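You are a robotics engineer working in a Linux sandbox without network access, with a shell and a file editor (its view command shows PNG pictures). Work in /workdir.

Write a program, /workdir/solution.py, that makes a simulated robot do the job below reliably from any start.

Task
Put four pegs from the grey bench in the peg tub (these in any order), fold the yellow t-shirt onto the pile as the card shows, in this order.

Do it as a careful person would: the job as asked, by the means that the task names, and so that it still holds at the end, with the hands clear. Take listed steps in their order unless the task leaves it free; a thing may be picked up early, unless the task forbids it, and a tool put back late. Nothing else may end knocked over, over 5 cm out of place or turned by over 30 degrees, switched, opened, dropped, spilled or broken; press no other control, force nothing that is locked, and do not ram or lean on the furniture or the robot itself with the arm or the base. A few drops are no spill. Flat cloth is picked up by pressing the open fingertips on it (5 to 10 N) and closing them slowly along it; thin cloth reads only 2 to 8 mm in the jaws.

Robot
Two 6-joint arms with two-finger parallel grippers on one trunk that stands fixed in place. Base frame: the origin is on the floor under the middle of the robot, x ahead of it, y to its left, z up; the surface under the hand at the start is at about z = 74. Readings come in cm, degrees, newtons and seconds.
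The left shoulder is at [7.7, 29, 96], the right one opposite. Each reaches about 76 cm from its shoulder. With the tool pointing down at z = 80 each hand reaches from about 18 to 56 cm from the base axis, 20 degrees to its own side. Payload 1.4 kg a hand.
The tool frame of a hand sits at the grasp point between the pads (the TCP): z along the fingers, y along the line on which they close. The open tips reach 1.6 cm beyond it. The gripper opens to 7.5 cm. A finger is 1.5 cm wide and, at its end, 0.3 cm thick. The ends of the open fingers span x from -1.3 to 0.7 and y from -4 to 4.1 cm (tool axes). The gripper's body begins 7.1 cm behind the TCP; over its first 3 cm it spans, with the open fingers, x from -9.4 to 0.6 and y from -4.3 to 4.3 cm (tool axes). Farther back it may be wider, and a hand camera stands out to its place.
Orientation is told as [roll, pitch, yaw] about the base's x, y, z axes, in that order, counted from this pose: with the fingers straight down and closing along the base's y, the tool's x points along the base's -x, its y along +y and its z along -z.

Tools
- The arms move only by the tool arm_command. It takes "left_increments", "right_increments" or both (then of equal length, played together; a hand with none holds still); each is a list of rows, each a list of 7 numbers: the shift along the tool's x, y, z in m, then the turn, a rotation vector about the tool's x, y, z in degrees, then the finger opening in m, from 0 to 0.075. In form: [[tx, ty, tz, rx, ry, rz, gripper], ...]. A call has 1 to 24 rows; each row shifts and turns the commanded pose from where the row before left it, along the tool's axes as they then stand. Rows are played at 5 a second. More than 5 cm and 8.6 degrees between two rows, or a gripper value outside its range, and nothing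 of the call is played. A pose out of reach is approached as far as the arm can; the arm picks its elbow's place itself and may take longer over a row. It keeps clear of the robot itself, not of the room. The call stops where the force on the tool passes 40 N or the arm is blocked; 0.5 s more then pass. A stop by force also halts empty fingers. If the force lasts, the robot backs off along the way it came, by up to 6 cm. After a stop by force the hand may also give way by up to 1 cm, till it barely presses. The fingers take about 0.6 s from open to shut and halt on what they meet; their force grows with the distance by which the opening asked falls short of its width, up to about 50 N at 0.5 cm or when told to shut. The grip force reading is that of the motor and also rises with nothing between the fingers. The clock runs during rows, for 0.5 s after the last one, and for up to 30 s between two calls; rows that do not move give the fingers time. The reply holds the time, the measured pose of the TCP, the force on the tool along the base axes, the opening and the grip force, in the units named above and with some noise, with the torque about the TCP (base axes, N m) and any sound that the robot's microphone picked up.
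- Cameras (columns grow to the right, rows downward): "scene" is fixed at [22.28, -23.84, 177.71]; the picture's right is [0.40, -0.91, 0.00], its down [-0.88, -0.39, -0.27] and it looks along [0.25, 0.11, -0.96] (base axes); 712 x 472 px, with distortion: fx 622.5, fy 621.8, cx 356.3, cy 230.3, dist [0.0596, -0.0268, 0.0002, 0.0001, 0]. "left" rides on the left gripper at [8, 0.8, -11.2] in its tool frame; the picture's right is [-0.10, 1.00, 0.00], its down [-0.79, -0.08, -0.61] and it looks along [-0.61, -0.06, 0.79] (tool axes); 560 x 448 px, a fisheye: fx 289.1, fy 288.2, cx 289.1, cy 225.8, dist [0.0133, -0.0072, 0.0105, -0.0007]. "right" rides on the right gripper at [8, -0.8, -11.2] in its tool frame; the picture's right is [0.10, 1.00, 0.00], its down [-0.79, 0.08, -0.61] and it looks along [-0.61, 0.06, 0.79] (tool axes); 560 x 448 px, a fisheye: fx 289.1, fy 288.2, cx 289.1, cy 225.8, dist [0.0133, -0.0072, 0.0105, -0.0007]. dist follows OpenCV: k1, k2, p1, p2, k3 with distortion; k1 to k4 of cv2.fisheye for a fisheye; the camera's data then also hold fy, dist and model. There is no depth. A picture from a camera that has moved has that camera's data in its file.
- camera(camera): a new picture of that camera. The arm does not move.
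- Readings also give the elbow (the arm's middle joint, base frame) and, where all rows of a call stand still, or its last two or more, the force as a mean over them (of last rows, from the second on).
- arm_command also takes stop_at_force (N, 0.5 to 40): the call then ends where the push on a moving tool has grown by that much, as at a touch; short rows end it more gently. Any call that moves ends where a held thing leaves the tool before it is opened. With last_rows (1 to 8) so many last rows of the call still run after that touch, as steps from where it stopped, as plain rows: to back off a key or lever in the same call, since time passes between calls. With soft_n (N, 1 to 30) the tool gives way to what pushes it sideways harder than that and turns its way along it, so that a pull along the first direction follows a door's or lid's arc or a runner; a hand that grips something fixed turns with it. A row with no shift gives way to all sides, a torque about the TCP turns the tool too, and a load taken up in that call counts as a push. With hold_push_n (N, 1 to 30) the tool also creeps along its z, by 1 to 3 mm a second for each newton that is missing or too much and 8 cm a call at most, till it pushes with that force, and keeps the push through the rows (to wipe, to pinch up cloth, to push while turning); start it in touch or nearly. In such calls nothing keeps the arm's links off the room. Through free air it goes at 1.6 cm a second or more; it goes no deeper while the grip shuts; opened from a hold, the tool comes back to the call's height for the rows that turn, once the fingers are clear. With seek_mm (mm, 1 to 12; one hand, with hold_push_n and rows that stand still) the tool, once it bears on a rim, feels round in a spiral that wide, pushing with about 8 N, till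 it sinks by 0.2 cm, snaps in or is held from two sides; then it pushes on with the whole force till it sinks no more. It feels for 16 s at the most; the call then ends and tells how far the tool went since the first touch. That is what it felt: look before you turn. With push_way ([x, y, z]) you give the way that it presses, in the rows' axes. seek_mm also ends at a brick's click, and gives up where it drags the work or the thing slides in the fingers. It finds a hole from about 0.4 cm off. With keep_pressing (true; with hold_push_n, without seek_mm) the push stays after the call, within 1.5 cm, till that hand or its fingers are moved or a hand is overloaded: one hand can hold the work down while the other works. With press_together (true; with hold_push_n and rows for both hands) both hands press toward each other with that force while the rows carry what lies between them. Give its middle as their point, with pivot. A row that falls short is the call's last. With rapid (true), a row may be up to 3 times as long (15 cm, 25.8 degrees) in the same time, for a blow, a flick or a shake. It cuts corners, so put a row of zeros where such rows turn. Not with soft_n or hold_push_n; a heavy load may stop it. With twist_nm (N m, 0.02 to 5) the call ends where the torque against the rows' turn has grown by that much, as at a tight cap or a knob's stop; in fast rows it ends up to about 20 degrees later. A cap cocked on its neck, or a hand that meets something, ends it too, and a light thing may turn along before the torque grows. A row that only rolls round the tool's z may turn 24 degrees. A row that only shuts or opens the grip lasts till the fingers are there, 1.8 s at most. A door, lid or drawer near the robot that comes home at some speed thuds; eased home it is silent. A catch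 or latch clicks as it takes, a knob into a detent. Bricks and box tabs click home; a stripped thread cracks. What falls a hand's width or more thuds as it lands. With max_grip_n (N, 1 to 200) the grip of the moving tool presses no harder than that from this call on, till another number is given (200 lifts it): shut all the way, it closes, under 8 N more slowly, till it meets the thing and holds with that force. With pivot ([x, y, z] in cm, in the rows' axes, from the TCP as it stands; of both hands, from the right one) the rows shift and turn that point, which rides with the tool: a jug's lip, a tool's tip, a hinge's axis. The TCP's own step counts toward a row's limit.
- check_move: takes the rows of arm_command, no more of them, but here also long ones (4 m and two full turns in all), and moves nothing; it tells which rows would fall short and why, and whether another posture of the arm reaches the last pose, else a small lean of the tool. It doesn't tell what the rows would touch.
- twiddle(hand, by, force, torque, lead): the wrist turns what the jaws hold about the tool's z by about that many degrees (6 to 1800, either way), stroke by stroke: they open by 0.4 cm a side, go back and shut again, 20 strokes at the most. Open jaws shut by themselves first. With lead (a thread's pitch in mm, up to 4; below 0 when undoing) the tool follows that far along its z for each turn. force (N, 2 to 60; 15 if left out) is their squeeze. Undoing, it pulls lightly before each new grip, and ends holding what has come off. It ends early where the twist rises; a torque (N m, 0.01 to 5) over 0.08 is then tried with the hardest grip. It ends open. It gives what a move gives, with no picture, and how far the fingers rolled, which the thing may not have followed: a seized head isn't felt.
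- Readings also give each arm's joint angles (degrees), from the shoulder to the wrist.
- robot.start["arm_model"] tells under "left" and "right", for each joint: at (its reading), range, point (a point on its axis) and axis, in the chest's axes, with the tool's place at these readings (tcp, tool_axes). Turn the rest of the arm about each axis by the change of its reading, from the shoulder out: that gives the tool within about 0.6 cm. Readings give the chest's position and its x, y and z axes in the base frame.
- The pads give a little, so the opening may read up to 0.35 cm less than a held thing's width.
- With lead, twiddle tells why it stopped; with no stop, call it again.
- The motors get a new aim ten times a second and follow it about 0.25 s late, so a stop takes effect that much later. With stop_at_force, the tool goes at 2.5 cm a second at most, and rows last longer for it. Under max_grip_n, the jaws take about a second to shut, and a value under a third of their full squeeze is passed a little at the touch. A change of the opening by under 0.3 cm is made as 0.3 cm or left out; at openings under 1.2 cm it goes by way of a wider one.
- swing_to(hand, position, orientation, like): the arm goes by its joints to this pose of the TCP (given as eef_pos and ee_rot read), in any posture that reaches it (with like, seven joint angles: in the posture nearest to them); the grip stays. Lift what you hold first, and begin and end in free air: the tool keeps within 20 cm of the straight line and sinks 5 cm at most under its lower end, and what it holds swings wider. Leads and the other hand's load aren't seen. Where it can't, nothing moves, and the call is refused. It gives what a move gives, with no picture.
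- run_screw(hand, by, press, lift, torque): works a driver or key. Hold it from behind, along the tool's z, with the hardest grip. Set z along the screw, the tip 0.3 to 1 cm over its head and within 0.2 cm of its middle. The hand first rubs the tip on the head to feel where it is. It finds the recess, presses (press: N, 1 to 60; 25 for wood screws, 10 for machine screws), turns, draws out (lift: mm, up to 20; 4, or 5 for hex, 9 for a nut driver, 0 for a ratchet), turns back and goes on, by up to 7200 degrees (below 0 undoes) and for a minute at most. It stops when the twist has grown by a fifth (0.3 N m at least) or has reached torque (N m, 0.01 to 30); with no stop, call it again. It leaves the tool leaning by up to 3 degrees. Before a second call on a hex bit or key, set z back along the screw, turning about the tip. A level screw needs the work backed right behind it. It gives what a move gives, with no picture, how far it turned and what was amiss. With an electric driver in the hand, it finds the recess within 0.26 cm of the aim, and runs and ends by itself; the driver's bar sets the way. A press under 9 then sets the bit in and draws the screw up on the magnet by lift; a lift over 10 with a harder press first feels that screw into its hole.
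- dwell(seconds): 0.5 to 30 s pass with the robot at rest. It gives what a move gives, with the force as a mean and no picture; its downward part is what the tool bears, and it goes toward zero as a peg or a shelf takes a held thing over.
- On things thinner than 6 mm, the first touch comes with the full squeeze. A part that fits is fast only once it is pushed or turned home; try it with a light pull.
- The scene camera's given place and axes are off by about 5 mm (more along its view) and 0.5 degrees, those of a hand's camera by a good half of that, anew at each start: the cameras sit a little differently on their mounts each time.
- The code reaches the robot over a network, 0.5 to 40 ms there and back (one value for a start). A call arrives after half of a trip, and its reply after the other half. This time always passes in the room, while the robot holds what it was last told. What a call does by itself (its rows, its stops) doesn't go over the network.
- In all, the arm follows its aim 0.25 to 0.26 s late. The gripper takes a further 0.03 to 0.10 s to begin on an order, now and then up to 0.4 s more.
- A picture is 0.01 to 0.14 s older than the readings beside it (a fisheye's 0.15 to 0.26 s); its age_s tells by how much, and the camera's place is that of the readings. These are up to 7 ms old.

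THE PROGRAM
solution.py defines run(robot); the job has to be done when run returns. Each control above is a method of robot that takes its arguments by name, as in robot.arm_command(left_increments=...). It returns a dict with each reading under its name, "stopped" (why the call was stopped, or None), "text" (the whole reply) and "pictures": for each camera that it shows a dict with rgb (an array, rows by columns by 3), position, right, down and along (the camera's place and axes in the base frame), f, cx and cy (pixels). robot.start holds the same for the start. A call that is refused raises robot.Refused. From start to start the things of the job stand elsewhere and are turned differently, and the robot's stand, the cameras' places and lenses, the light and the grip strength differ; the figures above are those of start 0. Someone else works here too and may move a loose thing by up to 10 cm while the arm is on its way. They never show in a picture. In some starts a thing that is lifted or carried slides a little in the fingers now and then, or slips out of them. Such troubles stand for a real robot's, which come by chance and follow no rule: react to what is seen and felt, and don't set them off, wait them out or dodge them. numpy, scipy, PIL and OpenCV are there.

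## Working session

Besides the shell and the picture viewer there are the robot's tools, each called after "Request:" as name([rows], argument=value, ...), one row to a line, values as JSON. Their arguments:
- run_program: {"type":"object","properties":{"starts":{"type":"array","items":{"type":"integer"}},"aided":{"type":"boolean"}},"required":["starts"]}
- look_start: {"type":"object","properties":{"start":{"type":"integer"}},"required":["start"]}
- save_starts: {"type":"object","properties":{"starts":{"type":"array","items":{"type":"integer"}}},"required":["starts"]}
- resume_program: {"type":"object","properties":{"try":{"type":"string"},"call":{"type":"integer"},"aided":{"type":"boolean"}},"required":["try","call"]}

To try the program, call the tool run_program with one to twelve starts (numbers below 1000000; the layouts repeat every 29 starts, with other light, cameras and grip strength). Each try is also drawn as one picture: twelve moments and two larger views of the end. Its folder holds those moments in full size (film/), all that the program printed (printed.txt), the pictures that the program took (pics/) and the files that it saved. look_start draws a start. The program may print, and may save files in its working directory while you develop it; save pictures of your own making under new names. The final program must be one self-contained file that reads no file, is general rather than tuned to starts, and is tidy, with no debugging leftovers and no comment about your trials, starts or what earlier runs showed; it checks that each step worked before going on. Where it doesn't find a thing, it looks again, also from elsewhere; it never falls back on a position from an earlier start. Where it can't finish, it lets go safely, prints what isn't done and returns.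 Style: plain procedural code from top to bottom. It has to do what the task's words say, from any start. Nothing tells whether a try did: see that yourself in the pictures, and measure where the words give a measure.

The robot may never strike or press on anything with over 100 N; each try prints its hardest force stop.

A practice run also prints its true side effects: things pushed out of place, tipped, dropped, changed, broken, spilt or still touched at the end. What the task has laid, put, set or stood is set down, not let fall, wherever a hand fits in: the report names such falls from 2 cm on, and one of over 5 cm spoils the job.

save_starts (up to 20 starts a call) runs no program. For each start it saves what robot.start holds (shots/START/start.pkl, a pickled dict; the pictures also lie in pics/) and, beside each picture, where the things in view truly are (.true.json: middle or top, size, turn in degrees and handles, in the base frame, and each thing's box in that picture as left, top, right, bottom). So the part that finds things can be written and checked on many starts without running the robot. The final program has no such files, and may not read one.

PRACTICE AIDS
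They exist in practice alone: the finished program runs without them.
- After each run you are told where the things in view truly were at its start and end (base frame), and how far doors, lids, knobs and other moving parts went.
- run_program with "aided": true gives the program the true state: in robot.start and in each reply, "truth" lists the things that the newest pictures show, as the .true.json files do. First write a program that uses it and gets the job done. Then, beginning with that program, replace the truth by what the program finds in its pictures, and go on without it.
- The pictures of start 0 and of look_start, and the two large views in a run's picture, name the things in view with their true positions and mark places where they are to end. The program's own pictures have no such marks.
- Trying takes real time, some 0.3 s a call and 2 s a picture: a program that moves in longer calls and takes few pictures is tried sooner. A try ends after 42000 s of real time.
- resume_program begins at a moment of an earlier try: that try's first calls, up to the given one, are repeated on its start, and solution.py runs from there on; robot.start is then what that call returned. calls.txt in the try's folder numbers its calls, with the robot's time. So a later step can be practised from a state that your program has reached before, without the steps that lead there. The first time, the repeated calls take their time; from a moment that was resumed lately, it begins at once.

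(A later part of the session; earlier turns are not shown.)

```bash
cd /workdir && tail -n 60 runs/063_start1021/log.txt | cut -c1-260; cat runs/063_start1021/printed.txt; ls runs/063_start1021 | head -40
```

```text
439:630/1908 shut 0.2
455:648/1980 seen 9 area 707 None None
455:648/1981 edges [[-8.2,-8.5,-9.0,-9.2,-8.5,-7.8,-8.2],[5.8,7.5,8.8,9.0,9.2,9.0,9.0]]
455:648/1981 checkpoint sides
455:648/1981 hem fold [[63.9,13.7],[63.9,2.1]] 36.5 0.0 True True
461:658/1989 shifts [0.0,0.0,0.0] [0.0,-0.5,0.0]
463:661/2001 press [0.5,-0.0,0.6,0.6,4.7] [0.2,0.3,0.6,0.6,4.0]
464:662/2016 shut 0.3 0.1
481:701/2200 seen 10 area 373 None None
481:701/2200 packet [44.3,8.0] 183.5 [[-9.0,-9.0,-9.0,-8.5,-8.5,-9.0,-8.8,-0.0],[9.2,9.2,9.0,8.5,8.5,8.2,8.2,0.0]] [[-0.8,0.0,0.0,0.0,-0.2],[20.2,20.8,21.0,21.2,19.5]]
481:701/2200 checkpoint hem
481:701/2200 neat [22.0,18.5] 91.9
481:701/2200 out [0.5,0.7] [0.8,1.0]
481:701/2209 dock [48.2,-21.5] -5.0 50.2 5.0 40
484:718/2220 free [-0.2,0.3,0.3] 2.3
485:719/2222 press [0.1,0.1,0.8,1.1,9.2]
486:720/2224 deeper [0.1,0.1,0.9] 11.4
487:725/2230 dragged right [53.6,-43.7] [-3.8,15.6] 14.9 [0.5,-1.6,1.1] 16.0
491:728/2234 pile [49.9,-30.1] 180.0 21.0 18.0
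491:728/2234 slid
491:728/2235 checkpoint docked
497:739/2243 shifts [-0.5,0.5,0.0] [-0.2,-0.2,0.0]
499:741/2271 press [0.2,-0.2,0.4,0.5,12.6] [-0.1,0.0,0.7,0.6,9.4]
500:743/2311 shut 0.6 0.8
503:754/2518 laid [0.8,-0.0,1.0] [0.7,-0.1,0.7] 0.6 0.8
514:770/2588 seen 11 area 366 None None
514:770/2588 stack
514:770/2588 off [0.7,0.2] -3.5
514:770/2588 edges of stack [-9.9,-8.9] [12.3,9.6]
514:770/2588 neat [21.5,18.8] 91.0
514:770/2588 out [1.8,0.8] [0.8,0.5]
514:770/2588 checkpoint pile
517:776/2592 feel 0.6 [0.7,0.4,-0.4] -4.9
518:778/2593 feel 0.2 [0.3,0.2,-0.2] -2.5
519:778/2594 feel -0.2 [0.4,0.2,0.1] 0.6
519:778/2594 found -0.1 0
520:779/2595 stage [0.0,-0.0,-0.1] -2.0
521:780/2599 stage [-0.4,-0.0,-0.3] -2.7
522:782/2618 stage [0.4,0.5,0.5] 7.4
523:783/2636 stage [-0.1,0.5,0.5] 9.0
524:784/2653 stage [-0.2,0.6,0.6] 9.2
525:785/2670 stage [-0.4,0.5,0.7] 8.1
525:785/2670 pushed right [27.5,79.6,33.2,77.8,109.4,-60.6] 252.0 [48.3,-42.0,-18.0] [-0.4,0.5,0.7]
533:794/2681 seen 12 area 372 None None
533:794/2681 stack
533:794/2681 pile now [47.6,-42.5,-16.0,21.0,18.0]
533:794/2682 Traceback (most recent call last):
  File "solution.py", line 2327, in run
    if not stack_shirt():
           ~~~~~~~~~~~^^
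  File "solution.py", line 2304, in stack_shirt
    push_pile_home()
    ~~~~~~~~~~~~~~^^
  File "solution.py", line 2269, in push_pile_home
    travel({hand: shifted(hand, way[0], 8 * UP)}, opening=WIDE)
    ~~~~~~^^^^^^^^^^^^^^^^^^^^^^^^^^^^^^^^^^^^^^^^^^^^^^^^^^^^^
  File "solution.py", line 475, in travel
    raise Trouble("there is no clear way for the hands")
<run_path>.Trouble: there is no clear way for the hands

Stopped, as there is no clear way for the hands. Not done: put the pile back; put the tub back; take the hands aside.
calls.txt
ck_docked.pkl
ck_flat.pkl
ck_hem.pkl
ck_pegs.pkl
ck_pile.pkl
ck_sides.pkl
film
film.png
log.txt
pics
printed.txt
solution.py
top01.pkl
top02.pkl
top03.pkl
top04.pkl
top05.pkl
top06.pkl
top07.pkl
top08.pkl
top09.pkl
top10.pkl
top11.pkl
top12.pkl
views.pkl
```

```bash
cd /workdir && cat src/g_pile.py
```

```text
# ---------------------------------------------------------------- the pile

def plan_turn(fold, collar, surface, pile):
    """Postures for both hands: over the shirt's fold, on it, up to a pile's far edge, and down onto that pile."""
    middle, angle, length = pile[:2], pile[2], pile[3]
    inward, height = np.array([[-1.6, 23], [-1.6, 16.5], [4.4, 11.5], [10.4, 7], [16.4, 2.6], [length - 1.6, 1.2]]).T
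    lay = at(middle + (length / 2 - inward[:, None]) * unit(angle), state["pile_top"] + height)
    back, height = np.array([[1.1, 4], [1.1, 0.3 - PRESS], [2, 6], [4, 13], [6, 20], [7, lay[0, 2] - surface]]).T
    lift = at(fold + back[:, None] * unit(collar), surface + height)
    path = np.concatenate([lift, np.linspace(lift[-1], lay[0], 5)[1:], lay[1:]])
    ahead = angle + wrap(collar - angle, 180)
    spin, tilt = (np.interp(np.arange(len(path)), (5, 9, 13), values)[:, None]
                  for values in (vec(0, 1, 1) * (angle - ahead), (0, 0.55, 1)))
    flip, lean, last_tilt = choices((90, -90), np.arange(0, state["most_lean"] + 1, 5), (45, 35, 25))
    ways, costs = {}, {}
    for hand, side in zip(HANDS, (1, -1)):
        axes = tool(ahead + flip, lean, ahead - 90 * side)[:, None]
        axes = turned(UP * spin) @ turned(at(unit(ahead - 90), 0) * tilt * last_tilt[:, None, None]) @ axes
        tips = path[:, :2] + 6.5 * side * unit(ahead + 90 + spin[:, 0])
        tcp = at(tips - 1.6 * axes[..., :2, 2], path[:, 2] + tip_drop(axes, 0))
        ways[hand] = np.concatenate([solve(hand, tcp[:, :2], axes[:, :2]), tilted(hand, tcp[:, 2:], axes[:, 2:])], 1)
        able = headroom(hand, ways[hand]).min(1) > -0.5
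        ways[hand], costs[hand] = ways[hand][able], (lean ** 2 + 20 * (45 - last_tilt))[able]
        if not able.any():
            return None
    cost = costs["left"][:, None] + costs["right"]
    for pair in zip(*np.unravel_index(np.argsort(cost, None), cost.shape)):
        best = {hand: ways[hand][k] for hand, k in zip(HANDS, pair)}
        if gap(best).min() > 2.8:
            return [{hand: best[hand][part] for hand in HANDS} for part in (slice(2), slice(2, 10), slice(10, None))]


def can_turn(fold, collar, spare):
    """Whether both hands can lay the shirt on the pile where it stands, and could if it stood this much off."""
    offs = ((0, 0, 0), (0.6, -0.8, -1.5), (0.6, -0.8, 1.5), (-1, 0, 0))
    return all(plan_turn(fold, collar, BENCH, state["pile"] + spare * vec(*off, 0, 0)) for off in offs)


def slide_postures(hand, spots, yaws, leans, height):
    """Costs and postures of the open, level fingertips at these spots: for each row of yaws, with its best leans."""
    axes = tool(yaws[..., None], leans[:, None])
    ways = solve(hand, at(spots[:, None] - 1.6 * axes[..., :2, 2], height + tip_drop(axes, WIDE)), axes)
    cost = abs(leans[:, None]) + short_of(ways[..., 2], 35) + 0.05 * abs(ways[..., 5])
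    able = np.isfinite(cost)
    able[able] = headroom(hand, ways[able]) > -0.5
    cost[~able] = np.inf
    return cost.min(2), np.take_along_axis(ways, cost.argmin(2)[..., None, None], 2)[:, :, 0]


def easiest_slide(*task):
    """The hand and the postures that take the fingertips through such spots most easily; None if there are none."""
    options = [(cost.mean(), hand, way) for hand in HANDS for cost, way in zip(*slide_postures(hand, *task))]
    cost, hand, way = min(options, key=lambda option: option[0])
    return (hand, way) if np.isfinite(cost) else None


def pushed(piles, side, far, bend):
    """Where piles (middle and heading) get to when pushed this far toward a side, turning so many degrees a cm."""
    return piles + at(far[..., None] * unit(piles[..., 2] + side + far * bend / 2), far * bend)


def push_spots(piles, side, far, bend):
    """The pile's stages along such pushes, and the fingers' places and headings: off the middle as the pile turns."""
    stages = pushed(piles[..., None, :], side[..., None], far[..., None] * vec(0, 0, 1, 2, 3, 4) / 4, bend[..., None])
    back = np.where(side % 180, *state["pile"][[4, 3]])[..., None] / 2 + vec(4, 0, 0, 0, 0, 0)
    headings = stages[..., 2] + side[..., None]
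    spots = stages[..., :2] - back[..., None] * unit(headings) - bend[..., None, None] * unit(headings + 90)
    return stages, spots, headings


def unrest(piles):
    """What it is worth, in pushes, not to leave the pile at these places and headings."""
    off = piles - state["pile_home"][:3]
    return short_of(-norm(off[..., :2]), -1.5) + 0.12 * short_of(-abs(off[..., 2]), -8)


def pushes_from(piles):
    """About how many pushes it takes to bring the pile home from these places and headings."""
    steps = (piles - PILE_PLACES[0, 0, 0] - UP * state["pile_home"][2]) / (2, 2, 6)
    return ndimage.map_coordinates(state["pushes"], np.moveaxis(steps, -1, 0), order=1, cval=20)


def map_pushes():
    """Work out that number for every place and heading, from the pushes that the hands can make."""
    map_things(clothes=0)
    spots = GRID[6::12, 6::12]
    able = [np.isfinite(slide_postures(hand, spots.reshape(-1, 2), vec((way + 180,), (way,)), PUSH_LEANS, BENCH)[0])
            for way in range(0, 360, 15) for hand in HANDS]
    able = np.packbits(np.reshape(able, (24, 4, *spots.shape[:2])), 1)[:, 0]
    map_things()
    piles = PILE_PLACES + UP * state["pile_home"][2]
    rim = cell(placed(PILE_RIM, piles[..., :2], piles[..., 2]))
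    home = placed(PILE_RIM, state["pile_home"][:2], state["pile_home"][2])
    bench = covered(np.vstack([outline(state["bench"]), home]))
    things = (state["card"] > 0) | (norm(GRID - state["tub"]) < TUB_RADIUS)
    risk = short_of(-depth(things)[rim], 2).max(-1) + 0.5 * short_of(depth(bench)[rim], 0).max(-1)
    pushes = []
    for push in np.stack(choices(range(0, 360, 90), (2.5, 6, 12), range(-3, 4)), 1)[..., None]:
        _, spots, headings = push_spots(piles, *push)
        rows, columns = cell(spots)
        can = able[np.rint(headings / 15).astype(int) % 24, rows // 12, np.minimum(columns // 12, able.shape[2] - 1)]
        can = (np.bitwise_and.reduce(can, -1) > 0) & (risk < 4)
        pushes.append((can, pushed(piles[can], *push), 1 + 0.06 * push[2] ** 2))
    least = np.minimum(unrest(piles), 20)
    for _ in range(12):
        state["pushes"] = ndimage.gaussian_filter(least + risk.clip(0, 4), 0.55)
        for can, goals, cost in pushes:
            least[can] = np.minimum(least[can], cost + pushes_from(goals))


def plan_dock(fold, collar):
    """A near place and heading for the pile at which both hands can lay the shirt on it, with some to spare."""
    pile = state["pile"]
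    middle, angle = sampled(np.arange(-40, 41, 5.0), 40000)
    shares = np.linspace(0.2, 1, 5)[:, None]
    way = pile[:2] + (middle - pile[:2]) * shares[..., None], pile[2] + (angle - pile[2]) * shares
    way = cell(placed(PILE_RIM, *way))
    room = -depth(state["shirt"] | (state["card"] > 0) | (norm(GRID - state["tub"]) < TUB_RADIUS))[way].max((0, 2))
    hang = placed(vec((13, 6.5), (17, 10), (17, -10)), middle, angle)
    pushes = pushes_from(at(middle, angle))
    cost = norm(middle - pile[:2]) + 0.2 * abs(angle - pile[2]) + 5 * pushes + 3 * short_of(room, 3.5)
    cost += 3 * short_of(depth(state["bench"])[way][-1], 2.5).max(1)
    cost += 3 * short_of(middle[:, 0], 43 + 0.15 * abs(angle))
    cost += 0.5 * state["card"][cell(hang)].max(1) + 5 * short_of(-norm(hang[:, 0] - BASE["left"][:2]), -73)
    try:
        for state["most_lean"], most_pushes in ((40, 7), (55, 30)):
            untried = (pushes < most_pushes) & (room > 0.5)
            for _ in range(200):
                if not untried.any():
                    break
                best = np.where(untried, cost, np.inf).argmin()
                state["pile"] = np.r_[middle[best], angle[best], pile[3:]]
                map_things()
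                if can_turn(fold, collar, 2):
                    log("dock", middle[best], angle[best], cost[best], pushes[best], state["most_lean"])  #dev
                    return state["pile"][:3]
                untried &= (norm(middle - middle[best]) > 2.5) | (abs(angle - angle[best]) > 7)
    finally:
        state["pile"] = pile
        map_things()
    raise Trouble("there is no place where both hands reach the pile")


def bear_down(hand, joints, deep):
    """Press on the pile in this posture, so hard that its top shirt will take the lower one along."""
    move({hand: [shifted(hand, joints, (deep + 1.5) * UP)]}, step=2, rest=3)
    wanted = np.clip(bears(hand) + DRAG_FORCE, DRAG_FORCE + 1, 2 * DRAG_FORCE)
    log("free", lag(hand), bears(hand))  #dev
    press({hand: joints}, deep)
    for _ in range(5):
        if bears(hand) > wanted:
            break
        move({hand: [shifted(hand, aim_joints(hand), -0.25 * UP)]}, rest=2)
        log("deeper", lag(hand), bears(hand))  #dev


def drag_pile(goal, beyond):
    """Press on the pile and draw it toward a place and heading, aiming this far beyond; then look where it is.

    The farther out the arm works, the more it gives, and so the deeper it is told to go. It goes slowly, so that the
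    top shirt does not slide on the lower one.
    """
    middle, off, shares = state["pile"][:2], goal - state["pile"][:3], np.linspace(0, 1, 5)
    shift, spin = unit(heading(off)) * min(norm(off[:2]) + beyond, 16), np.clip(1.2 * off[2], -20, 20)
    yaw, sign = choices(np.arange(-180, 180, 10), (1, -1))
    for nearer in (0, 2, 4):
        spots = middle - nearer * unit(bearing(nearest_hand(middle), middle)) + shift * shares[:, None]
        slide = easiest_slide(spots, yaw[:, None] + spin * shares, sign[:, None] * np.arange(0, 54, 3.0),
                              state["pile_top"] - DRAG_PRESS)
        if slide:
            break
    else:
        raise Trouble("the pile is out of reach")
    hand, way = slide
    park(OTHER[hand])
    travel({hand: shifted(hand, way[0], 5 * UP)}, opening=WIDE)
    deep = DRAG_PRESS * np.clip((norm(spots - BASE[hand][:2]) / 48) ** 2.3, 1, 2.3)
    way = shifted(hand, way, UP * (DRAG_PRESS - deep[:, None]))
    try:
        bear_down(hand, way[0], deep[0])
        move({hand: shifted(hand, way[1:], aim_point(hand) - pose_of(hand, way[0])[0])}, step=0.8, rest=1)
    except Trouble as trouble:
        log("trouble", trouble)  #dev
        shift = shift / 2
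    log("dragged", hand, middle, shift, spin, lag(hand), bears(hand))  #dev
    rise([hand], 6)
    state["pile"] = seek(nearest_hand(middle + shift), find_pile, middle + shift, "the pile")
    tell("slid")  #dev
    map_things()


def fetch_pile(fold, collar):
    """Draw the pile to a place where both hands can lay the shirt on it, and from which it can be pushed home."""
    map_pushes()
    state["most_lean"] = 40
    if can_turn(fold, collar, 0.3):
        return
    goal = plan_dock(fold, collar)
    for attempt in range(10):
        drag_pile(goal, 1.8)
        pushes, planned = pushes_from(np.array([state["pile"][:3], goal]))
        if pushes < planned + 2 + attempt / 2 and can_turn(fold, collar, 0.3):
            return
        if norm((goal - state["pile"][:3]) * (1, 1, 0.3)) < 1.5:
            goal = plan_dock(fold, collar)
    raise Trouble("the pile could not be drawn within reach")


def see_stack():
    """The cells of the shirt that lies on the pile, but for its thin ends."""
    state["shirt"] = norm(GRID - state["pile"][:2]) < 5
    see_shirt(state["pile_top"] + 1.5)
    tell("stack")  #dev
    return opened(state["shirt"], 2)


def lies_true():
    """Whether the edges of the shirt on the pile are true to the pile's own."""
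    spots = (GRID[state["shirt"]] - state["pile"][:2]) @ unit(state["pile"][2] + vec(0, 90)).T
    log("edges of stack", spots.min(0), spots.max(0))  #dev
    return abs(np.stack([-spots.min(0), spots.max(0)]) - (FOLDED + SETTLING) / 2).max() < 2.45


def put_on_pile(fold, collar):
    """Hang the shirt from the corners of its fold and lay it on the pile, which turns it over; again if it lies off.

    The hands aim a little to the left, as the hanging shirt comes down to the right of them.
    """
    surface, target = BENCH, state["pile"] + np.r_[0.4 * unit(state["pile"][2] + 90), 0, 0, 0]
    for _ in range(3):
        planned = plan_turn(fold, collar, surface, target)
        if not planned:
            break
        plans, over, down = planned
        approach(plans, 4, surface + 1.2)
        pinch(plans, 4)
        move(over, step=3, rest=3)
        move(down, step=2.2, rest=1)
        log("laid", *[lag(h) for h in HANDS], *[width(h) for h in HANDS])  #dev
        move({hand: [shifted(hand, aim_joints(hand), 0.5 * UP)] for hand in HANDS}, opening=PINCH, rest=2)
        back_off(dict.fromkeys(HANDS, at(-4 * unit(target[2]), 2.5)), 6)
        middle, angle = state["pile"][:2], state["pile"][2]
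        off = np.percentile((GRID[see_stack()] - middle) @ unit(angle + vec(0, 90)).T, (3, 97), axis=0).mean(0)
        surface, place = state["pile_top"], placed(off[None], middle, angle)[0]
        fold, collar = find_fold(place - 11 * unit(angle), angle)
        log("off", off, collar - angle)  #dev
        if norm(off) + 0.1 * abs(collar - angle) < 2.3:
            break
        target[:3] -= 0.8 * np.clip(np.r_[place - middle, collar - angle], (-3, -3, -8), (3, 3, 8))
    if surface == BENCH:
        raise Trouble("the folded shirt cannot be brought to the pile")


def clear_pile():
    """Lay the shirt back on the bench, if it hangs from a hand or lies on the pile, and draw the pile toward home."""
    middle, angle = state["pile"][:2], state["pile"][2]
    state["heap"] = 0
    map_things()
    spots = placed(vec(*itertools.product((-7, 0, 7), (5, -5, 0))), middle, angle)
    for _ in range(4):
        with suppress(Trouble):
            let_go()
            see_shirt(state["pile_top"] + 1.5)
            under = spots[depth(state["shirt"])[cell(spots)] > 1.5]
            if not len(under):
                break
            lay_by_one(under, itertools.repeat(angle), itertools.repeat(-90), state["pile_top"] + 0.5)
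    state["pile"] = seek(nearest_hand(middle), find_pile, middle, "the pile")
    map_things()
    for _ in range(5):
        if unrest(state["pile"][:3]) > 4:
            drag_pile(state["pile_home"][:3], 0)


def plan_push():
    """Hand, postures and last heading of the best push toward home, and the pile's place at each; else None."""
    pile = state["pile"][:3]
    side, far, bend = choices(range(0, 360, 90), np.arange(2, 14.5), np.arange(-3, 3.1, 0.5))
    stages, spots, headings = push_spots(pile, side, far, bend)
    cost = 1 + 0.06 * bend ** 2 + pushes_from(stages[:, -1])
    for best in np.argsort(cost)[:(cost < min(unrest(pile), 19)).sum()]:
        slide = easiest_slide(spots[best], headings[best] + vec((180,), (0,)), PUSH_LEANS, BENCH)
        if slide:
            return *slide, headings[best, -1], stages[best]


def feel_bench(hand, joints):
    """Lower the fingertips through this posture till they meet something; give how far above it that is."""
    move({hand: [shifted(hand, joints, 1.8 * UP)]}, step=2.5, rest=2)
    sag, friction = min(lag(hand)[2], 0.4), bears(hand)
    for height in np.arange(0.6, -2.6, -0.4):
        move({hand: [shifted(hand, joints, height * UP)]}, rest=1)
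        log("feel", height, lag(hand), bears(hand))  #dev
        if lag(hand)[2] > sag + 0.4 or bears(hand) > max(friction, 0) + 8:
            break
    return height + lag(hand)[2]


def push_pile(hand, way, ahead, stages, higher):
    """Push with the fingertips just off the bench; stop if they ride up, which would part the shirts of the pile."""
    for back in (0, 2.5, 5):
        start = shifted(hand, way[0], at(-back * unit(ahead), 0))
        found = feel_bench(hand, start)
        if found < 1.2:
            break
    way = shifted(hand, np.vstack([start, way[1:]]), UP * (min(found, 1.2) + 0.55 + higher))
    log("found", found, back)  #dev
    for joints, stage in zip(way, stages):
        move({hand: [joints]}, step=1.4)
        state["pile"] = np.r_[stage, state["pile"][3:]]
        log("stage", lag(hand), bears(hand))  #dev
        if lag(hand)[2] > 0.75:
            return


def follow_pile(shape):
    """Find the pile by the shirt on it, whose cells have this shape in the pile's own axes."""
    map_things()
    stack = see_stack()
    turns = np.arange(-15, 15.5)
    angles = state["pile"][2] + turns
    middles = placed(-shape.mean(0)[None], GRID[stack].mean(0), angles)[:, 0]
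    best = (0.06 * (turns / 15) ** 2 - stack[cell(placed(shape, middles, angles))].mean(1)).argmin()
    state["pile"] = np.r_[middles[best], angles[best], state["pile"][3:]]
    log("pile now", state["pile"])  #dev


def push_pile_home():
    """Push the pile, with the shirt on it, by the edge of its lowest shirt back to where it stood."""
    shape = (GRID[opened(state["shirt"], 2)] - state["pile"][:2]) @ unit(state["pile"][2] + vec(0, 90)).T
    state["heap"], higher = 8, 0
    for _ in range(12):
        map_things(clothes=0)
        planned = plan_push()
        map_things()
        if not planned:
            break
        hand, way, ahead, _ = planned
        park(OTHER[hand])
        travel({hand: shifted(hand, way[0], 8 * UP)}, opening=WIDE)
        try:
            push_pile(*planned, higher)
            higher = 0
        except Trouble:
            higher = min(higher + 0.2, 0.4)
        log("pushed", hand, way[0], ahead, planned[3][-1], lag(hand))  #dev
        back_off({hand: at(-3.5 * unit(ahead), 1)}, 8)
        follow_pile(shape)
    if unrest(state["pile"][:3]) > 3:
        raise Trouble("the pile is not back in its place")


# ---------------------------------------------------------------- the job

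def stack_shirt():
    """Fold the shirt onto the pile and bring the pile home, all anew if it is not neat; tell whether it is."""
    for attempt in itertools.count(1):
        state["to do"] = ["fold the shirt", "lay it on the pile"]
        fold, collar = fold_shirt()
        last = attempt == STACK_TRIES or state["lays"] > MOST_LAYS - 25
        state["to do"] = ["lay the shirt on the pile", "put the pile back"]
        fetch_pile(fold, collar)
        checkpoint("docked")  #dev
        try:
            put_on_pile(fold, collar)
            neat = lies_true() and lies_neat(FOLDED + SETTLING)
        except Trouble as trouble:
            log("trouble", trouble)  #dev
            if last:
                raise
            neat = False
        checkpoint("pile")  #dev
        if neat or last:
            state["to do"] = ["put the pile back"]
            push_pile_home()
            checkpoint("home")  #dev
            neat = neat and not sticks_out()
        log("verdict", neat)  #dev
        if neat or last:
            return neat
        state["to do"] = ["fold the shirt neatly onto the pile", "put the pile back"]
        clear_pile()


def run(robot):
    robot = Counted(robot)  #dev
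    wake(robot)
    state["to do"], tidying = ["put the pegs in the tub", "fold the shirt", "lay it on the pile"], []
    try:
        stow_pegs(get_to_know())
        state["to do"].pop(0)
        state["spread"] = hem, collar = plan_spread()
        tidying = ["put the tub back", "take the hands aside"]
        clear_tub_from(work_area(hem, collar))
        state["heap"] = 0
        map_things()
        checkpoint("pegs")  #dev
        if not stack_shirt():
            print("Not done: the shirt lies on the pile, but not as neatly as the card asks.")
        state["to do"] = []
        put_tub_back()
        tidying.pop(0)
        for hand in HANDS:
            park(hand)
    except (Trouble, robot.Refused, IndexError, ValueError) as trouble:
        log(traceback.format_exc())  #dev
        let_go()
        print(f"Stopped, as {trouble}. Not done: {'; '.join(state['to do'] + tidying)}.")
    pickle.dump(state.get("views"), open("views.pkl", "wb"))  #dev
```

```bash
cd /workdir && cat src/a_core.py
```

```text
"""Put four pegs in the tub, then fold the yellow t-shirt onto the pile as the card shows.

The hands' cameras survey the bench and calibrate the arms. The pegs are stowed and the tub is set aside. The shirt is
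laid out again and again till it lies flat and face down; its sides and then its hem are folded in. The pile is drawn to
where both hands reach it, the shirt is turned over onto it, and the pile and the tub go back to their places.

Lengths are in cm and angles in degrees, in the base frame. Arm postures are six joint angles.
"""
import itertools
from contextlib import suppress

import cv2
import numpy as np
from scipy import ndimage, optimize
from scipy.spatial.transform import Rotation

HANDS = ("left", "right")
OTHER = {"left": "right", "right": "left"}
BASE = {"left": np.array([6.0, 30.0, 96.0]), "right": np.array([6.0, -30.0, 96.0])}
PLATE = np.array([16.7, 44.0, 86.0])
JOINT_LOW = np.array([-140.0, -80.0, 18.0, -85.0, 8.0, -115.0])
JOINT_HIGH = np.array([140.0, 112.0, 170.0, 84.0, 172.0, 115.0])
TUCKED = np.array([0.0, 92.0, 76.0, 90.0, 0.0])
ALL_ROUND = np.arange(-180, 180, 5.0)
UP = np.array([0.0, 0.0, 1.0])
DOWN = np.diag([-1.0, 1.0, -1.0])
BENCH = 74.0
PEG_SEEN = BENCH + 1.0
TUB_HEIGHT = 4.5
TUB_RADIUS = 5.6
TUB_SEEN = BENCH + 3.6
PILE_SEEN = BENCH + 3.5
CARD_SLOPE = 2.7
PEGS = 4
PEG_OPENING = 3.6
LENGTH, BREADTH = 43.5, 30.6
FOLDED = np.array([22.0, 18.0])
SETTLING = 0.45
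PINCH = 3.5
THICK = 0.45
PRESS = 0.65
HEM_SHIFT = 36.5
AT_HEM, AT_SLEEVE = 7.4, 8.35
DRAG_PRESS = 1.0
DRAG_FORCE = 9.0
WIDE = 7.4
MOST_LAYS = 56
FOLD_TRIES = 4
STACK_TRIES = 3

# What the hand hides in the picture of its own camera.
SHUT_FINGERS = np.array([[284, 184], [306, 184], [372, 285], [384, 322], [425, 332], [425, 448], [150, 448],
                         [150, 332], [200, 322], [214, 285]])
OPEN_FINGERS = np.array([[205, 170], [390, 165], [505, 305], [480, 448], [110, 448], [95, 315]])

# Top views of the bench are images on this grid: rows run toward the robot, columns to its right.
CELL = 0.25
GRID_X, GRID_Y = np.meshgrid(np.arange(100, -25, -CELL), np.arange(75, -100, -CELL), indexing="ij")
GRID = np.stack([GRID_X, GRID_Y], -1)

# Balls that cover the hand (tool frame) and the arm as they are, and as the robot keeps them off its other arm.
HAND_BALLS = np.array([[-1.5, 2.5, -3], [-1.5, -2.5, -3], [-7.5, 2.5, -9], [-7.5, -2.5, -9], [-1.5, 2.5, -9],
                       [-1.5, -2.5, -9], [8.3, 0, -11.6], [3.5, 0, -12], [-4.45, 0, -13]])
BALL_RADII = np.array([2.0] * 8 + [4.5] * 10)
ZONE_BALLS = np.array([[-1, 4.8, -1.2], [-1, -4.8, -1.2], [-9.6, 6.4, -8.9], [-9.6, -6.4, -8.9], [-0.6, 6.7, -10.4],
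                       [-0.6, -6.7, -10.4], [-4.4, 3.6, -17.8], [-4.4, -3.6, -17.8], [8.9, 0, -13], [-8.4, 0, -19.8]])
ZONE_RADII = np.array([1.5, 1.5, 1.6, 1.6, 1.3, 1.3, 3.2, 3.2, 1.9, 4.6, 2.9, 5.7, 4.8, 4.8, 4.8, 9, 6, 5, 5])
ON_ROBOT = 3

# Places and turns of the pile for which its way home is worked out, its rim, and how the hand may lean to push it.
PILE_PLACES = np.moveaxis(np.mgrid[-6:76:2, -88:8:2, -60:61:6], 0, -1).astype(float)
PILE_RIM = np.array(list(itertools.product((-11, 0, 11), (-9, 0, 9))), float)
PUSH_LEANS = np.stack([np.linspace(-22, -43, 8), np.linspace(46, 60, 8)])

state = {}


class Trouble(Exception):
    """A step could not be planned or did not work."""


# ---------------------------------------------------------------- geometry

def vec(*values):
    return np.array(values, float)


def norm(v):
    return np.linalg.norm(v, axis=-1)


def unit(angle):
    return np.stack([np.cos(np.radians(angle)), np.sin(np.radians(angle))], -1)


def heading(v):
    return np.degrees(np.arctan2(v[..., 1], v[..., 0]))


def wrap(angle, period=360):
    return (angle + period / 2) % period - period / 2


def short_of(room, margin):
    return np.clip(margin - room, 0, None)


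def at(xy, z):
    """Points with these ground positions and heights."""
    xy, z = np.broadcast_arrays(np.asarray(xy, float), np.asarray(z, float)[..., None])
    return np.concatenate([xy, z[..., :1]], -1)


def turned(rotvec):
    rotvec = np.asarray(rotvec, float)
    return Rotation.from_rotvec(rotvec.reshape(-1, 3), degrees=True).as_matrix().reshape(rotvec.shape + (3,))


def placed(shape, origin, angle):
    """A flat shape, its first axis turned to this angle and its origin put there; one for each origin."""
    origin, angle = np.asarray(origin)[..., None, :], np.asarray(angle)[..., None]
    return origin + shape[:, :1] * unit(angle) + shape[:, 1:] * unit(angle + 90)


def cell(xy):
    row = np.clip(np.rint((GRID_X[0, 0] - xy[..., 0]) / CELL), 0, GRID_X.shape[0] - 1)
    column = np.clip(np.rint((GRID_Y[0, 0] - xy[..., 1]) / CELL), 0, GRID_X.shape[1] - 1)
    return np.nan_to_num(row).astype(int), np.nan_to_num(column).astype(int)


def depth(mask):
    """For each cell, how far it lies inside the mask; below zero outside of it."""
    inside = cv2.distanceTransform(mask.astype(np.uint8), cv2.DIST_L2, 5)
    outside = cv2.distanceTransform((~mask).astype(np.uint8), cv2.DIST_L2, 5)
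    return np.clip(np.where(mask, inside - 0.5, 0.5 - outside) * CELL, -200, 200)


def opened(mask, radius):
    return depth(depth(mask) > radius) > -radius


def closed(mask, radius):
    return depth(depth(mask) > -radius) > radius


def patches(mask, least):
    """The connected parts of a mask with at least this area, the largest first."""
    count, labels, stats, _ = cv2.connectedComponentsWithStats(mask.astype(np.uint8))
    order = sorted(range(1, count), key=lambda k: -stats[k, 4])
    return [labels == k for k in order if stats[k, 4] * CELL ** 2 >= least]


# ---------------------------------------------------------------- the arms

def tool(yaw, tilt=0.0, toward=None):
    """Tool axes: fingers down, turned by yaw, then tilted so that they point toward that heading."""
    yaw, tilt, toward = np.broadcast_arrays(yaw, tilt, yaw if toward is None else toward)
    return turned(at(unit(toward - 90.0), 0) * tilt[..., None]) @ turned(UP * yaw[..., None]) @ DOWN


def bearing(hand, xy):
    return heading(np.asarray(xy)[..., :2] - BASE[hand][:2])


def chain(hand, joints):
    """TCP, tool axes and the places of shoulder, elbow, wrist and last joint."""
    base, shoulder, elbow, pitch, swing, roll = np.moveaxis(np.radians(joints), -1, 0)[..., None]
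    out = np.concatenate([np.cos(base), np.sin(base), 0 * base], -1)
    side = np.cross(UP, out)
    upper, fore, link = (out * np.sin(t) + UP * np.cos(t)
                         for t in (shoulder, shoulder + elbow - 0.2402, shoulder + elbow + pitch))
    places = [BASE[hand] + 2 * out]
    for length, way in ((26.4, upper), (25.22, fore), (7.41, link)):
        places.append(places[-1] + length * way)
    z = link * np.sin(swing) + side * np.cos(swing)
    x = np.cross(side, link)
    x = x * np.cos(roll) + np.cross(z, x) * np.sin(roll)
    return places[-1] + 16.6 * z + 4.45 * x, np.stack([x, np.cross(z, x), z], -1), places


def pose_of(hand, joints):
    return chain(hand, joints)[:2]


def solve(hand, tcp, axes, limited=True):
    """The joints that give this pose; NaN where there are none."""
    x, z = axes[..., 0], axes[..., 2]
    last = tcp - 16.6 * z - 4.45 * x - BASE[hand]
    base = heading(last)
    out, side = at(unit(base), 0), at(unit(base + 90), 0)
    pitch = np.arctan2((z * out).sum(-1), z[..., 2]) % (2 * np.pi)
    far = (last * out).sum(-1) - 2 - 7.41 * np.sin(pitch)
    high = last[..., 2] - 7.41 * np.cos(pitch)
    bend = np.arccos(np.clip((far ** 2 + high ** 2 - 26.4 ** 2 - 25.22 ** 2) / (2 * 26.4 * 25.22), -1, 1))
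    shoulder = np.arctan2(far, high) - np.arctan2(25.22 * np.sin(bend), 26.4 + 25.22 * np.cos(bend))
    unrolled = np.cross(side, out * np.sin(pitch)[..., None] + UP * np.cos(pitch)[..., None])
    roll = np.arctan2((x * np.cross(z, unrolled)).sum(-1), (x * unrolled).sum(-1))
    swing = np.arccos(np.clip((z * side).sum(-1), -1, 1))
    joints = np.degrees(np.stack([np.radians(base), shoulder, bend + 0.2402, pitch - shoulder - bend - 0.2402,
                                  swing, roll], -1))
    if limited:
        motors = joints - state["offsets"][hand]
        beyond = (np.minimum(motors, joints) < JOINT_LOW) | (np.maximum(motors, joints) > JOINT_HIGH)
        stretched = (bend < 0.2) | (motors[..., 2] < state["straightest"][hand])
        joints[beyond.any(-1) | stretched | (motors[..., 2] - motors[..., 1] > 175)] = np.nan
    return joints


def balls(hand, joints, cover=HAND_BALLS):
    """Middles of the balls that cover a hand and its arm."""
    tcp, axes, (shoulder, elbow, wrist, last) = chain(hand, joints)
    arm = [last, wrist] + [wrist + (elbow - wrist) * k for k in (0.25, 0.5, 0.75, 1)]
    arm += [elbow + (shoulder - elbow) * k for k in (0.33, 0.67, 1)]
    return np.concatenate([tcp[..., None, :] + cover @ np.swapaxes(axes, -1, -2), np.stack(arm, -2)], -2)


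def on_plate(points):
    """Whether these places are over the robot's own top plate."""
    return (points[..., 0] < PLATE[0]) & (abs(points[..., 1]) < PLATE[1])


def set_heights(heights):
    """Keep a map of how high things stand, widened for each size of ball."""
    heights = np.where(on_plate(GRID), np.maximum(heights, PLATE[2] + 1.5), heights)
    state["heights"] = {}
    for radius in set(BALL_RADII):
        disc = cv2.getStructuringElement(cv2.MORPH_ELLIPSE, (2 * int(radius / CELL) + 1,) * 2)
        state["heights"][radius] = cv2.dilate(heights.astype(np.float32), disc)


def headroom(hand, joints):
    """How far the hand and arm, but for the fingertips, stay above everything; below zero if out of reach."""
    middles = balls(hand, joints)
    room = [middles[..., k, 2] - radius - state["heights"][radius][cell(middles[..., k, :])]
            for k, radius in enumerate(BALL_RADII[:-ON_ROBOT])]
    as_read = balls(hand, joints - state["offsets"][hand], ZONE_BALLS)[..., :-ON_ROBOT, :]
    as_read[..., 1] = abs(as_read[..., 1])
    off_plate = (norm(np.maximum(as_read - PLATE, 0)) - ZONE_RADII[:-ON_ROBOT]).min(-1)
    return np.nan_to_num(np.minimum(np.min(room, 0), 4 * (off_plate - 0.7)), nan=-99)


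def leeway(hand, joints, other=None):
    """How far the whole hand and arm stay off everything, the other arm included."""
    other = aim_joints(OTHER[hand]) if other is None else other
    tcp = pose_of(hand, joints)[0]
    tips = tcp[..., 2] - 2.6 - state["heights"][4.5][cell(tcp)]
    apart = gap({hand: joints, OTHER[hand]: other}) - 2.5
    return np.nan_to_num(np.min([headroom(hand, joints), tips, apart], 0), nan=-99)


def gap(joints):
    """How far the two arms stay apart, both truly and by their motors' readings."""
    gaps = []
    for read in (0, 1):
        left, right = (balls(hand, joints[hand] - read * state["offsets"][hand], ZONE_BALLS) for hand in HANDS)
        apart = norm(left[..., :, None, :] - right[..., None, :, :]) - ZONE_RADII - ZONE_RADII[:, None]
        gaps.append(apart.min((-1, -2)) + 2 * (1 - read))
    return np.nan_to_num(np.minimum(*gaps), nan=-99)


def postures(hand, tcp, yaw, margin=0.3):
    """For each point, joints that put the TCP there, as upright and as near to this yaw as they can; else NaN."""
    tilts = np.r_[np.arange(0, 50, 3.0), np.arange(50, 111, 6.0), -8, -16, -24, 10, 20, 30, 40, 50]
    inward = np.arange(len(tilts)) >= len(tilts) - 5
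    facing = bearing(hand, tcp)[..., None]
    roll = np.clip(wrap(np.asarray(yaw)[..., None] - facing), -105, 105)
    joints = solve(hand, tcp[..., None, :], tool(facing + roll, tilts, np.where(inward, 180, facing)))
    cost = np.where(headroom(hand, joints) > margin, abs(tilts) + 2 * short_of(joints[..., 2], 30), np.inf)
    best = np.take_along_axis(joints, cost.argmin(-1)[..., None, None], -2)[..., 0, :]
    return np.where(np.isfinite(cost.min(-1))[..., None], best, np.nan)


def tip_drop(axes, opening):
    """How far the lowest fingertip is under the TCP."""
    x, y, z = np.moveaxis(axes[..., 2, :], -1, 0)
    return np.maximum(0.8 * x, -0.7 * x) + abs(y) * (opening / 2 + 0.2) - 1.6 * z


def choices(*options):
    """Every combination of these options, as one flat array for each."""
    return [grid.ravel().astype(float) for grid in np.meshgrid(*options)]


def read_pose(hand):
    reply = state["reply"]
    axes = Rotation.from_euler("xyz", reply[hand + "_ee_rot"], degrees=True).as_matrix() @ DOWN
    return vec(*reply[hand + "_eef_pos"]), axes


def read_joints(hand):
    """Where the joints truly are."""
    return solve(hand, *read_pose(hand), limited=False) + state["offsets"][hand]


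def aim_joints(hand):
    """Where the joints were last told to be."""
    return solve(hand, *state["aim"][hand], limited=False) + state["offsets"][hand]


def aim_point(hand):
    return pose_of(hand, aim_joints(hand))[0]


def lag(hand):
    """How far the TCP stays off its aim."""
    return pose_of(hand, read_joints(hand))[0] - aim_point(hand)


def width(hand):
    return state["reply"][hand + "_width"]


def bears(hand):
    """The upward force that is read on a hand, the joints' friction included."""
    return state["reply"][hand + "_wrist_force"][2]


def holds(hand):
    return width(hand) > 0.05 and state["opening"][hand] == 0


# ---------------------------------------------------------------- moving

def between(ways, shares):
    """Postures at these places along a list of postures, counted in steps of the list."""
    return np.stack([np.interp(shares, np.arange(len(ways)), joint) for joint in np.transpose(ways)], -1)


def paced(ways, step):
    """Rows of postures for each hand that follow its way at an even speed, the hands in step."""
    count = len(next(iter(ways.values()))) - 1
    shares = np.linspace(0, count, 30 * count + 1)
    effort = np.full(len(shares) - 1, 1e-6)
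    for hand, way in ways.items():
        tcp, axes = pose_of(hand, between(way, shares))
        turn = Rotation.from_matrix(np.swapaxes(axes[:-1], 1, 2) @ axes[1:]).magnitude()
        effort = np.max([effort, norm(np.diff(tcp, axis=0)) / step, np.degrees(turn) / 7.9], 0)
    total = np.concatenate([[0], np.cumsum(effort)])
    shares = np.interp(np.linspace(0, total[-1], int(np.ceil(total[-1])) + 1)[1:], total, shares)
    return {hand: between(way, shares) for hand, way in ways.items()}


def move(*legs, step=4.6, opening=None, rest=0, **options):
    """Play legs of {hand: postures to pass}, with the fingers going to this opening, then rest some rows.

    A soft arm that only trails its aim may count as blocked: it then goes on from where it is.
    """
    ways = {hand: [aim_joints(hand)] for hand in legs[0]}
    for leg in legs:
        for hand, rows in paced({h: [ways[h][-1], *leg[h]] for h in leg}, step).items():
            ways[hand] += list(rows)
    ways = {hand: np.array(way[1:] + way[-1:] * rest) for hand, way in ways.items()}
    if opening is not None:
        state["opening"].update(dict.fromkeys(ways, opening))
    while any(map(len, ways.values())):
        rows = {hand + "_increments": rows_through(hand, way[:24]) for hand, way in ways.items()}
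        ways = {hand: way[24:] for hand, way in ways.items()}
        reply = state["reply"] = state["robot"].arm_command(**rows, **options)
        if reply["stopped"] or "out of reach" in reply["text"]:
            log("STOP", reply["stopped"], [l for l in reply["text"].split("\n") if "reach" in l], *map(aim_joints, ways))  #dev
            state["adrift"] |= set(ways)
            short = max(norm(lag(hand)) for hand in ways) > 3.5
            if short or reply["stopped"]:
                take_stock()
                if short or "blocked" not in reply["stopped"]:
                    raise Trouble(reply["stopped"] or "a move fell short")
                if any(map(len, ways.values())):
                    ways = paced({hand: [aim_joints(hand), *way] for hand, way in ways.items()}, step)


def take_stock():
    """After a stop, go on from where the hands are. An arm near full stretch reads false forces: keep it more bent."""
    for hand in HANDS:
        state["aim"][hand] = read_pose(hand)
        elbow = solve(hand, *read_pose(hand), limited=False)[2]
        if elbow < 38:
            state["straightest"][hand] = max(state["straightest"][hand], elbow + 3)
    state["adrift"] = set(HANDS)


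def rows_through(hand, way):
    """The rows that take a hand from its aim through these postures, the last of which becomes its aim."""
    rows = []
    for goal in zip(*pose_of(hand, way - state["offsets"][hand])):
        (tcp, axes), state["aim"][hand] = state["aim"][hand], goal
        turn = Rotation.from_matrix(axes.T @ goal[1]).as_rotvec(degrees=True)
        rows.append(np.r_[(goal[0] - tcp) @ axes / 100, turn, state["opening"][hand] / 100].tolist())
    return rows


def anchor(hand):
    """Tell a hand its aim outright, as rows that fall short leave the robot with another aim than the program's."""
    tcp, axes = state["aim"][hand]
    angles = Rotation.from_matrix(axes @ DOWN).as_euler("xyz", degrees=True)
    try:
        state["reply"] = state["robot"].swing_to(hand=hand, position=tcp.tolist(), orientation=angles.tolist(),
                                                 like=list(state["reply"][hand + "_joint angles"]))
        state["adrift"].discard(hand)
    except state["robot"].Refused:
        state["aim"][hand] = read_pose(hand)
    log("anchor", hand, hand in state["adrift"], lag(hand))  #dev


def grip(hands, opening, rest=0, **options):
    move({hand: [aim_joints(hand)] for hand in hands}, opening=opening, rest=rest, **options)


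def tilted(hand, tcp, axes):
    """The joints for these poses, with the tool tilted outward as far as it must be; NaN where that does not help."""
    tilts = turned(at(unit(bearing(hand, tcp) - 90), 0)[..., None, :] * np.arange(0, 60, 2.0)[:, None])
    options = solve(hand, tcp[..., None, :], tilts @ axes[..., None, :, :])
    first = np.isnan(options[..., 0]).argmin(-1)
    return np.take_along_axis(options, first[..., None, None], -2)[..., 0, :]


def raised(hand, joints, rise):
    """The posture that much straight above this one; None if there is none."""
    tcp, axes = pose_of(hand, joints)
    joints = tilted(hand, tcp + UP * rise, axes)
    return None if np.isnan(joints[0]) else joints


def route(hand, start, goal, other):
    """Legs of a way between two postures that is clear of the room and of the other arm; None if there is none."""
    ends = [pose_of(hand, joints)[0] for joints in (start, goal)]
    tucked = [np.r_[joints[0], TUCKED] for joints in (start, goal)]
    best = -np.inf, None
    for height, detour in itertools.product((0, 83, 88, 95), ([], tucked, tucked[:1], tucked[1:])):
        lifts = [raised(hand, joints, max(0, height - tcp[2])) for joints, tcp in zip((start, goal), ends)]
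        if any(lift is None for lift in lifts):
            continue
        rooms = leeway(hand, between([lifts[0], *detour, lifts[1]], np.linspace(0, len(detour) + 1, 60)), other)
        room = (rooms + short_of(rooms[0], 0).clip(0, 6) * np.interp(np.arange(60), (8, 24), (1, 0))).min()
        if room > best[0] + 0.3:
            best = room, [lifts[0]], detour + [lifts[1]], [goal]
        if best[0] > 1.5:
            break
    if best[0] < min(0, gap({hand: start, OTHER[hand]: other}) - 2.5) - 0.5:
        return None
    legs = []
    for leg in best[1:]:
        if abs(leg[-1] - start).max() > 0.01 or len(leg) > 1:
            legs.append({hand: leg})
        start = leg[-1]
    return legs or [{hand: [goal]}]


def parked(hand):
    return np.r_[60 if hand == "left" else -75, TUCKED]


def travel(goals, opening=None, rest=0):
    """Take the hands to these postures one after the other, by way of their parking places if need be."""
    free = sorted((hand for hand in HANDS if not holds(hand)), key=lambda hand: hand in goals)
    aside = [[(hand, parked(hand)) for hand in hands] for count in range(3)
             for hands in itertools.permutations(free, count)]
    stops = 0
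    for first, then in itertools.product(aside, itertools.permutations(goals.items())):
        for hand in sorted(state["adrift"]):
            anchor(hand)
        places, trips = {hand: aim_joints(hand) for hand in HANDS}, []
        for hand, goal in first + list(then):
            trips.append(route(hand, places[hand], goal, places[OTHER[hand]]))
            places[hand] = goal
            if trips[-1] is None:
                break
        else:
            with suppress(Trouble):
                for legs in trips:
                    move(*legs, opening=opening if list(legs[0])[0] in goals else None, rest=rest)
                return
            stops += 1
            if stops == 3:
                break
    raise Trouble("there is no clear way for the hands")


def rise(hands, height):
    """Lift these hands straight up, as far as they can go."""
    goals = {}
    for hand in hands:
        lifts = (raised(hand, aim_joints(hand), height * share) for share in (1, 0.6, 0.3))
        goals[hand] = [next((lift for lift in lifts if lift is not None), aim_joints(hand))]
    with suppress(Trouble):
        move(goals)


def park(hand):
    """Take a hand out of the way, to its own side."""
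    if abs(parked(hand) - aim_joints(hand)).max() > 8:
        travel({hand: parked(hand)})


def wake(robot):
    state.clear()
    state.update(robot=robot, reply=robot.start, offsets={}, skew={}, tint={}, mount={}, adrift=set(), lays=0)
    state.update(misses=dict.fromkeys(HANDS, 0), straightest=dict.fromkeys(HANDS, 25.0))
    for hand in HANDS:
        state["offsets"][hand], state["skew"][hand], state["tint"][hand] = np.zeros(6), np.zeros(3), np.zeros(3)
        tcp, axes = read_pose(hand)
        picture = robot.start["pictures"][hand]
        state["mount"][hand] = (picture["position"] - tcp) @ axes, axes.T @ frame_of(picture)
    state["aim"] = {hand: read_pose(hand) for hand in HANDS}
    state["opening"] = {hand: min(width(hand), 7.5) for hand in HANDS}
    far = np.min([norm(GRID - BASE[hand][:2]) for hand in HANDS], 0)
    set_heights(np.clip(BENCH + CARD_SLOPE * np.maximum(far - 54, GRID_X - 58), BENCH + 7, BENCH + 27))
```

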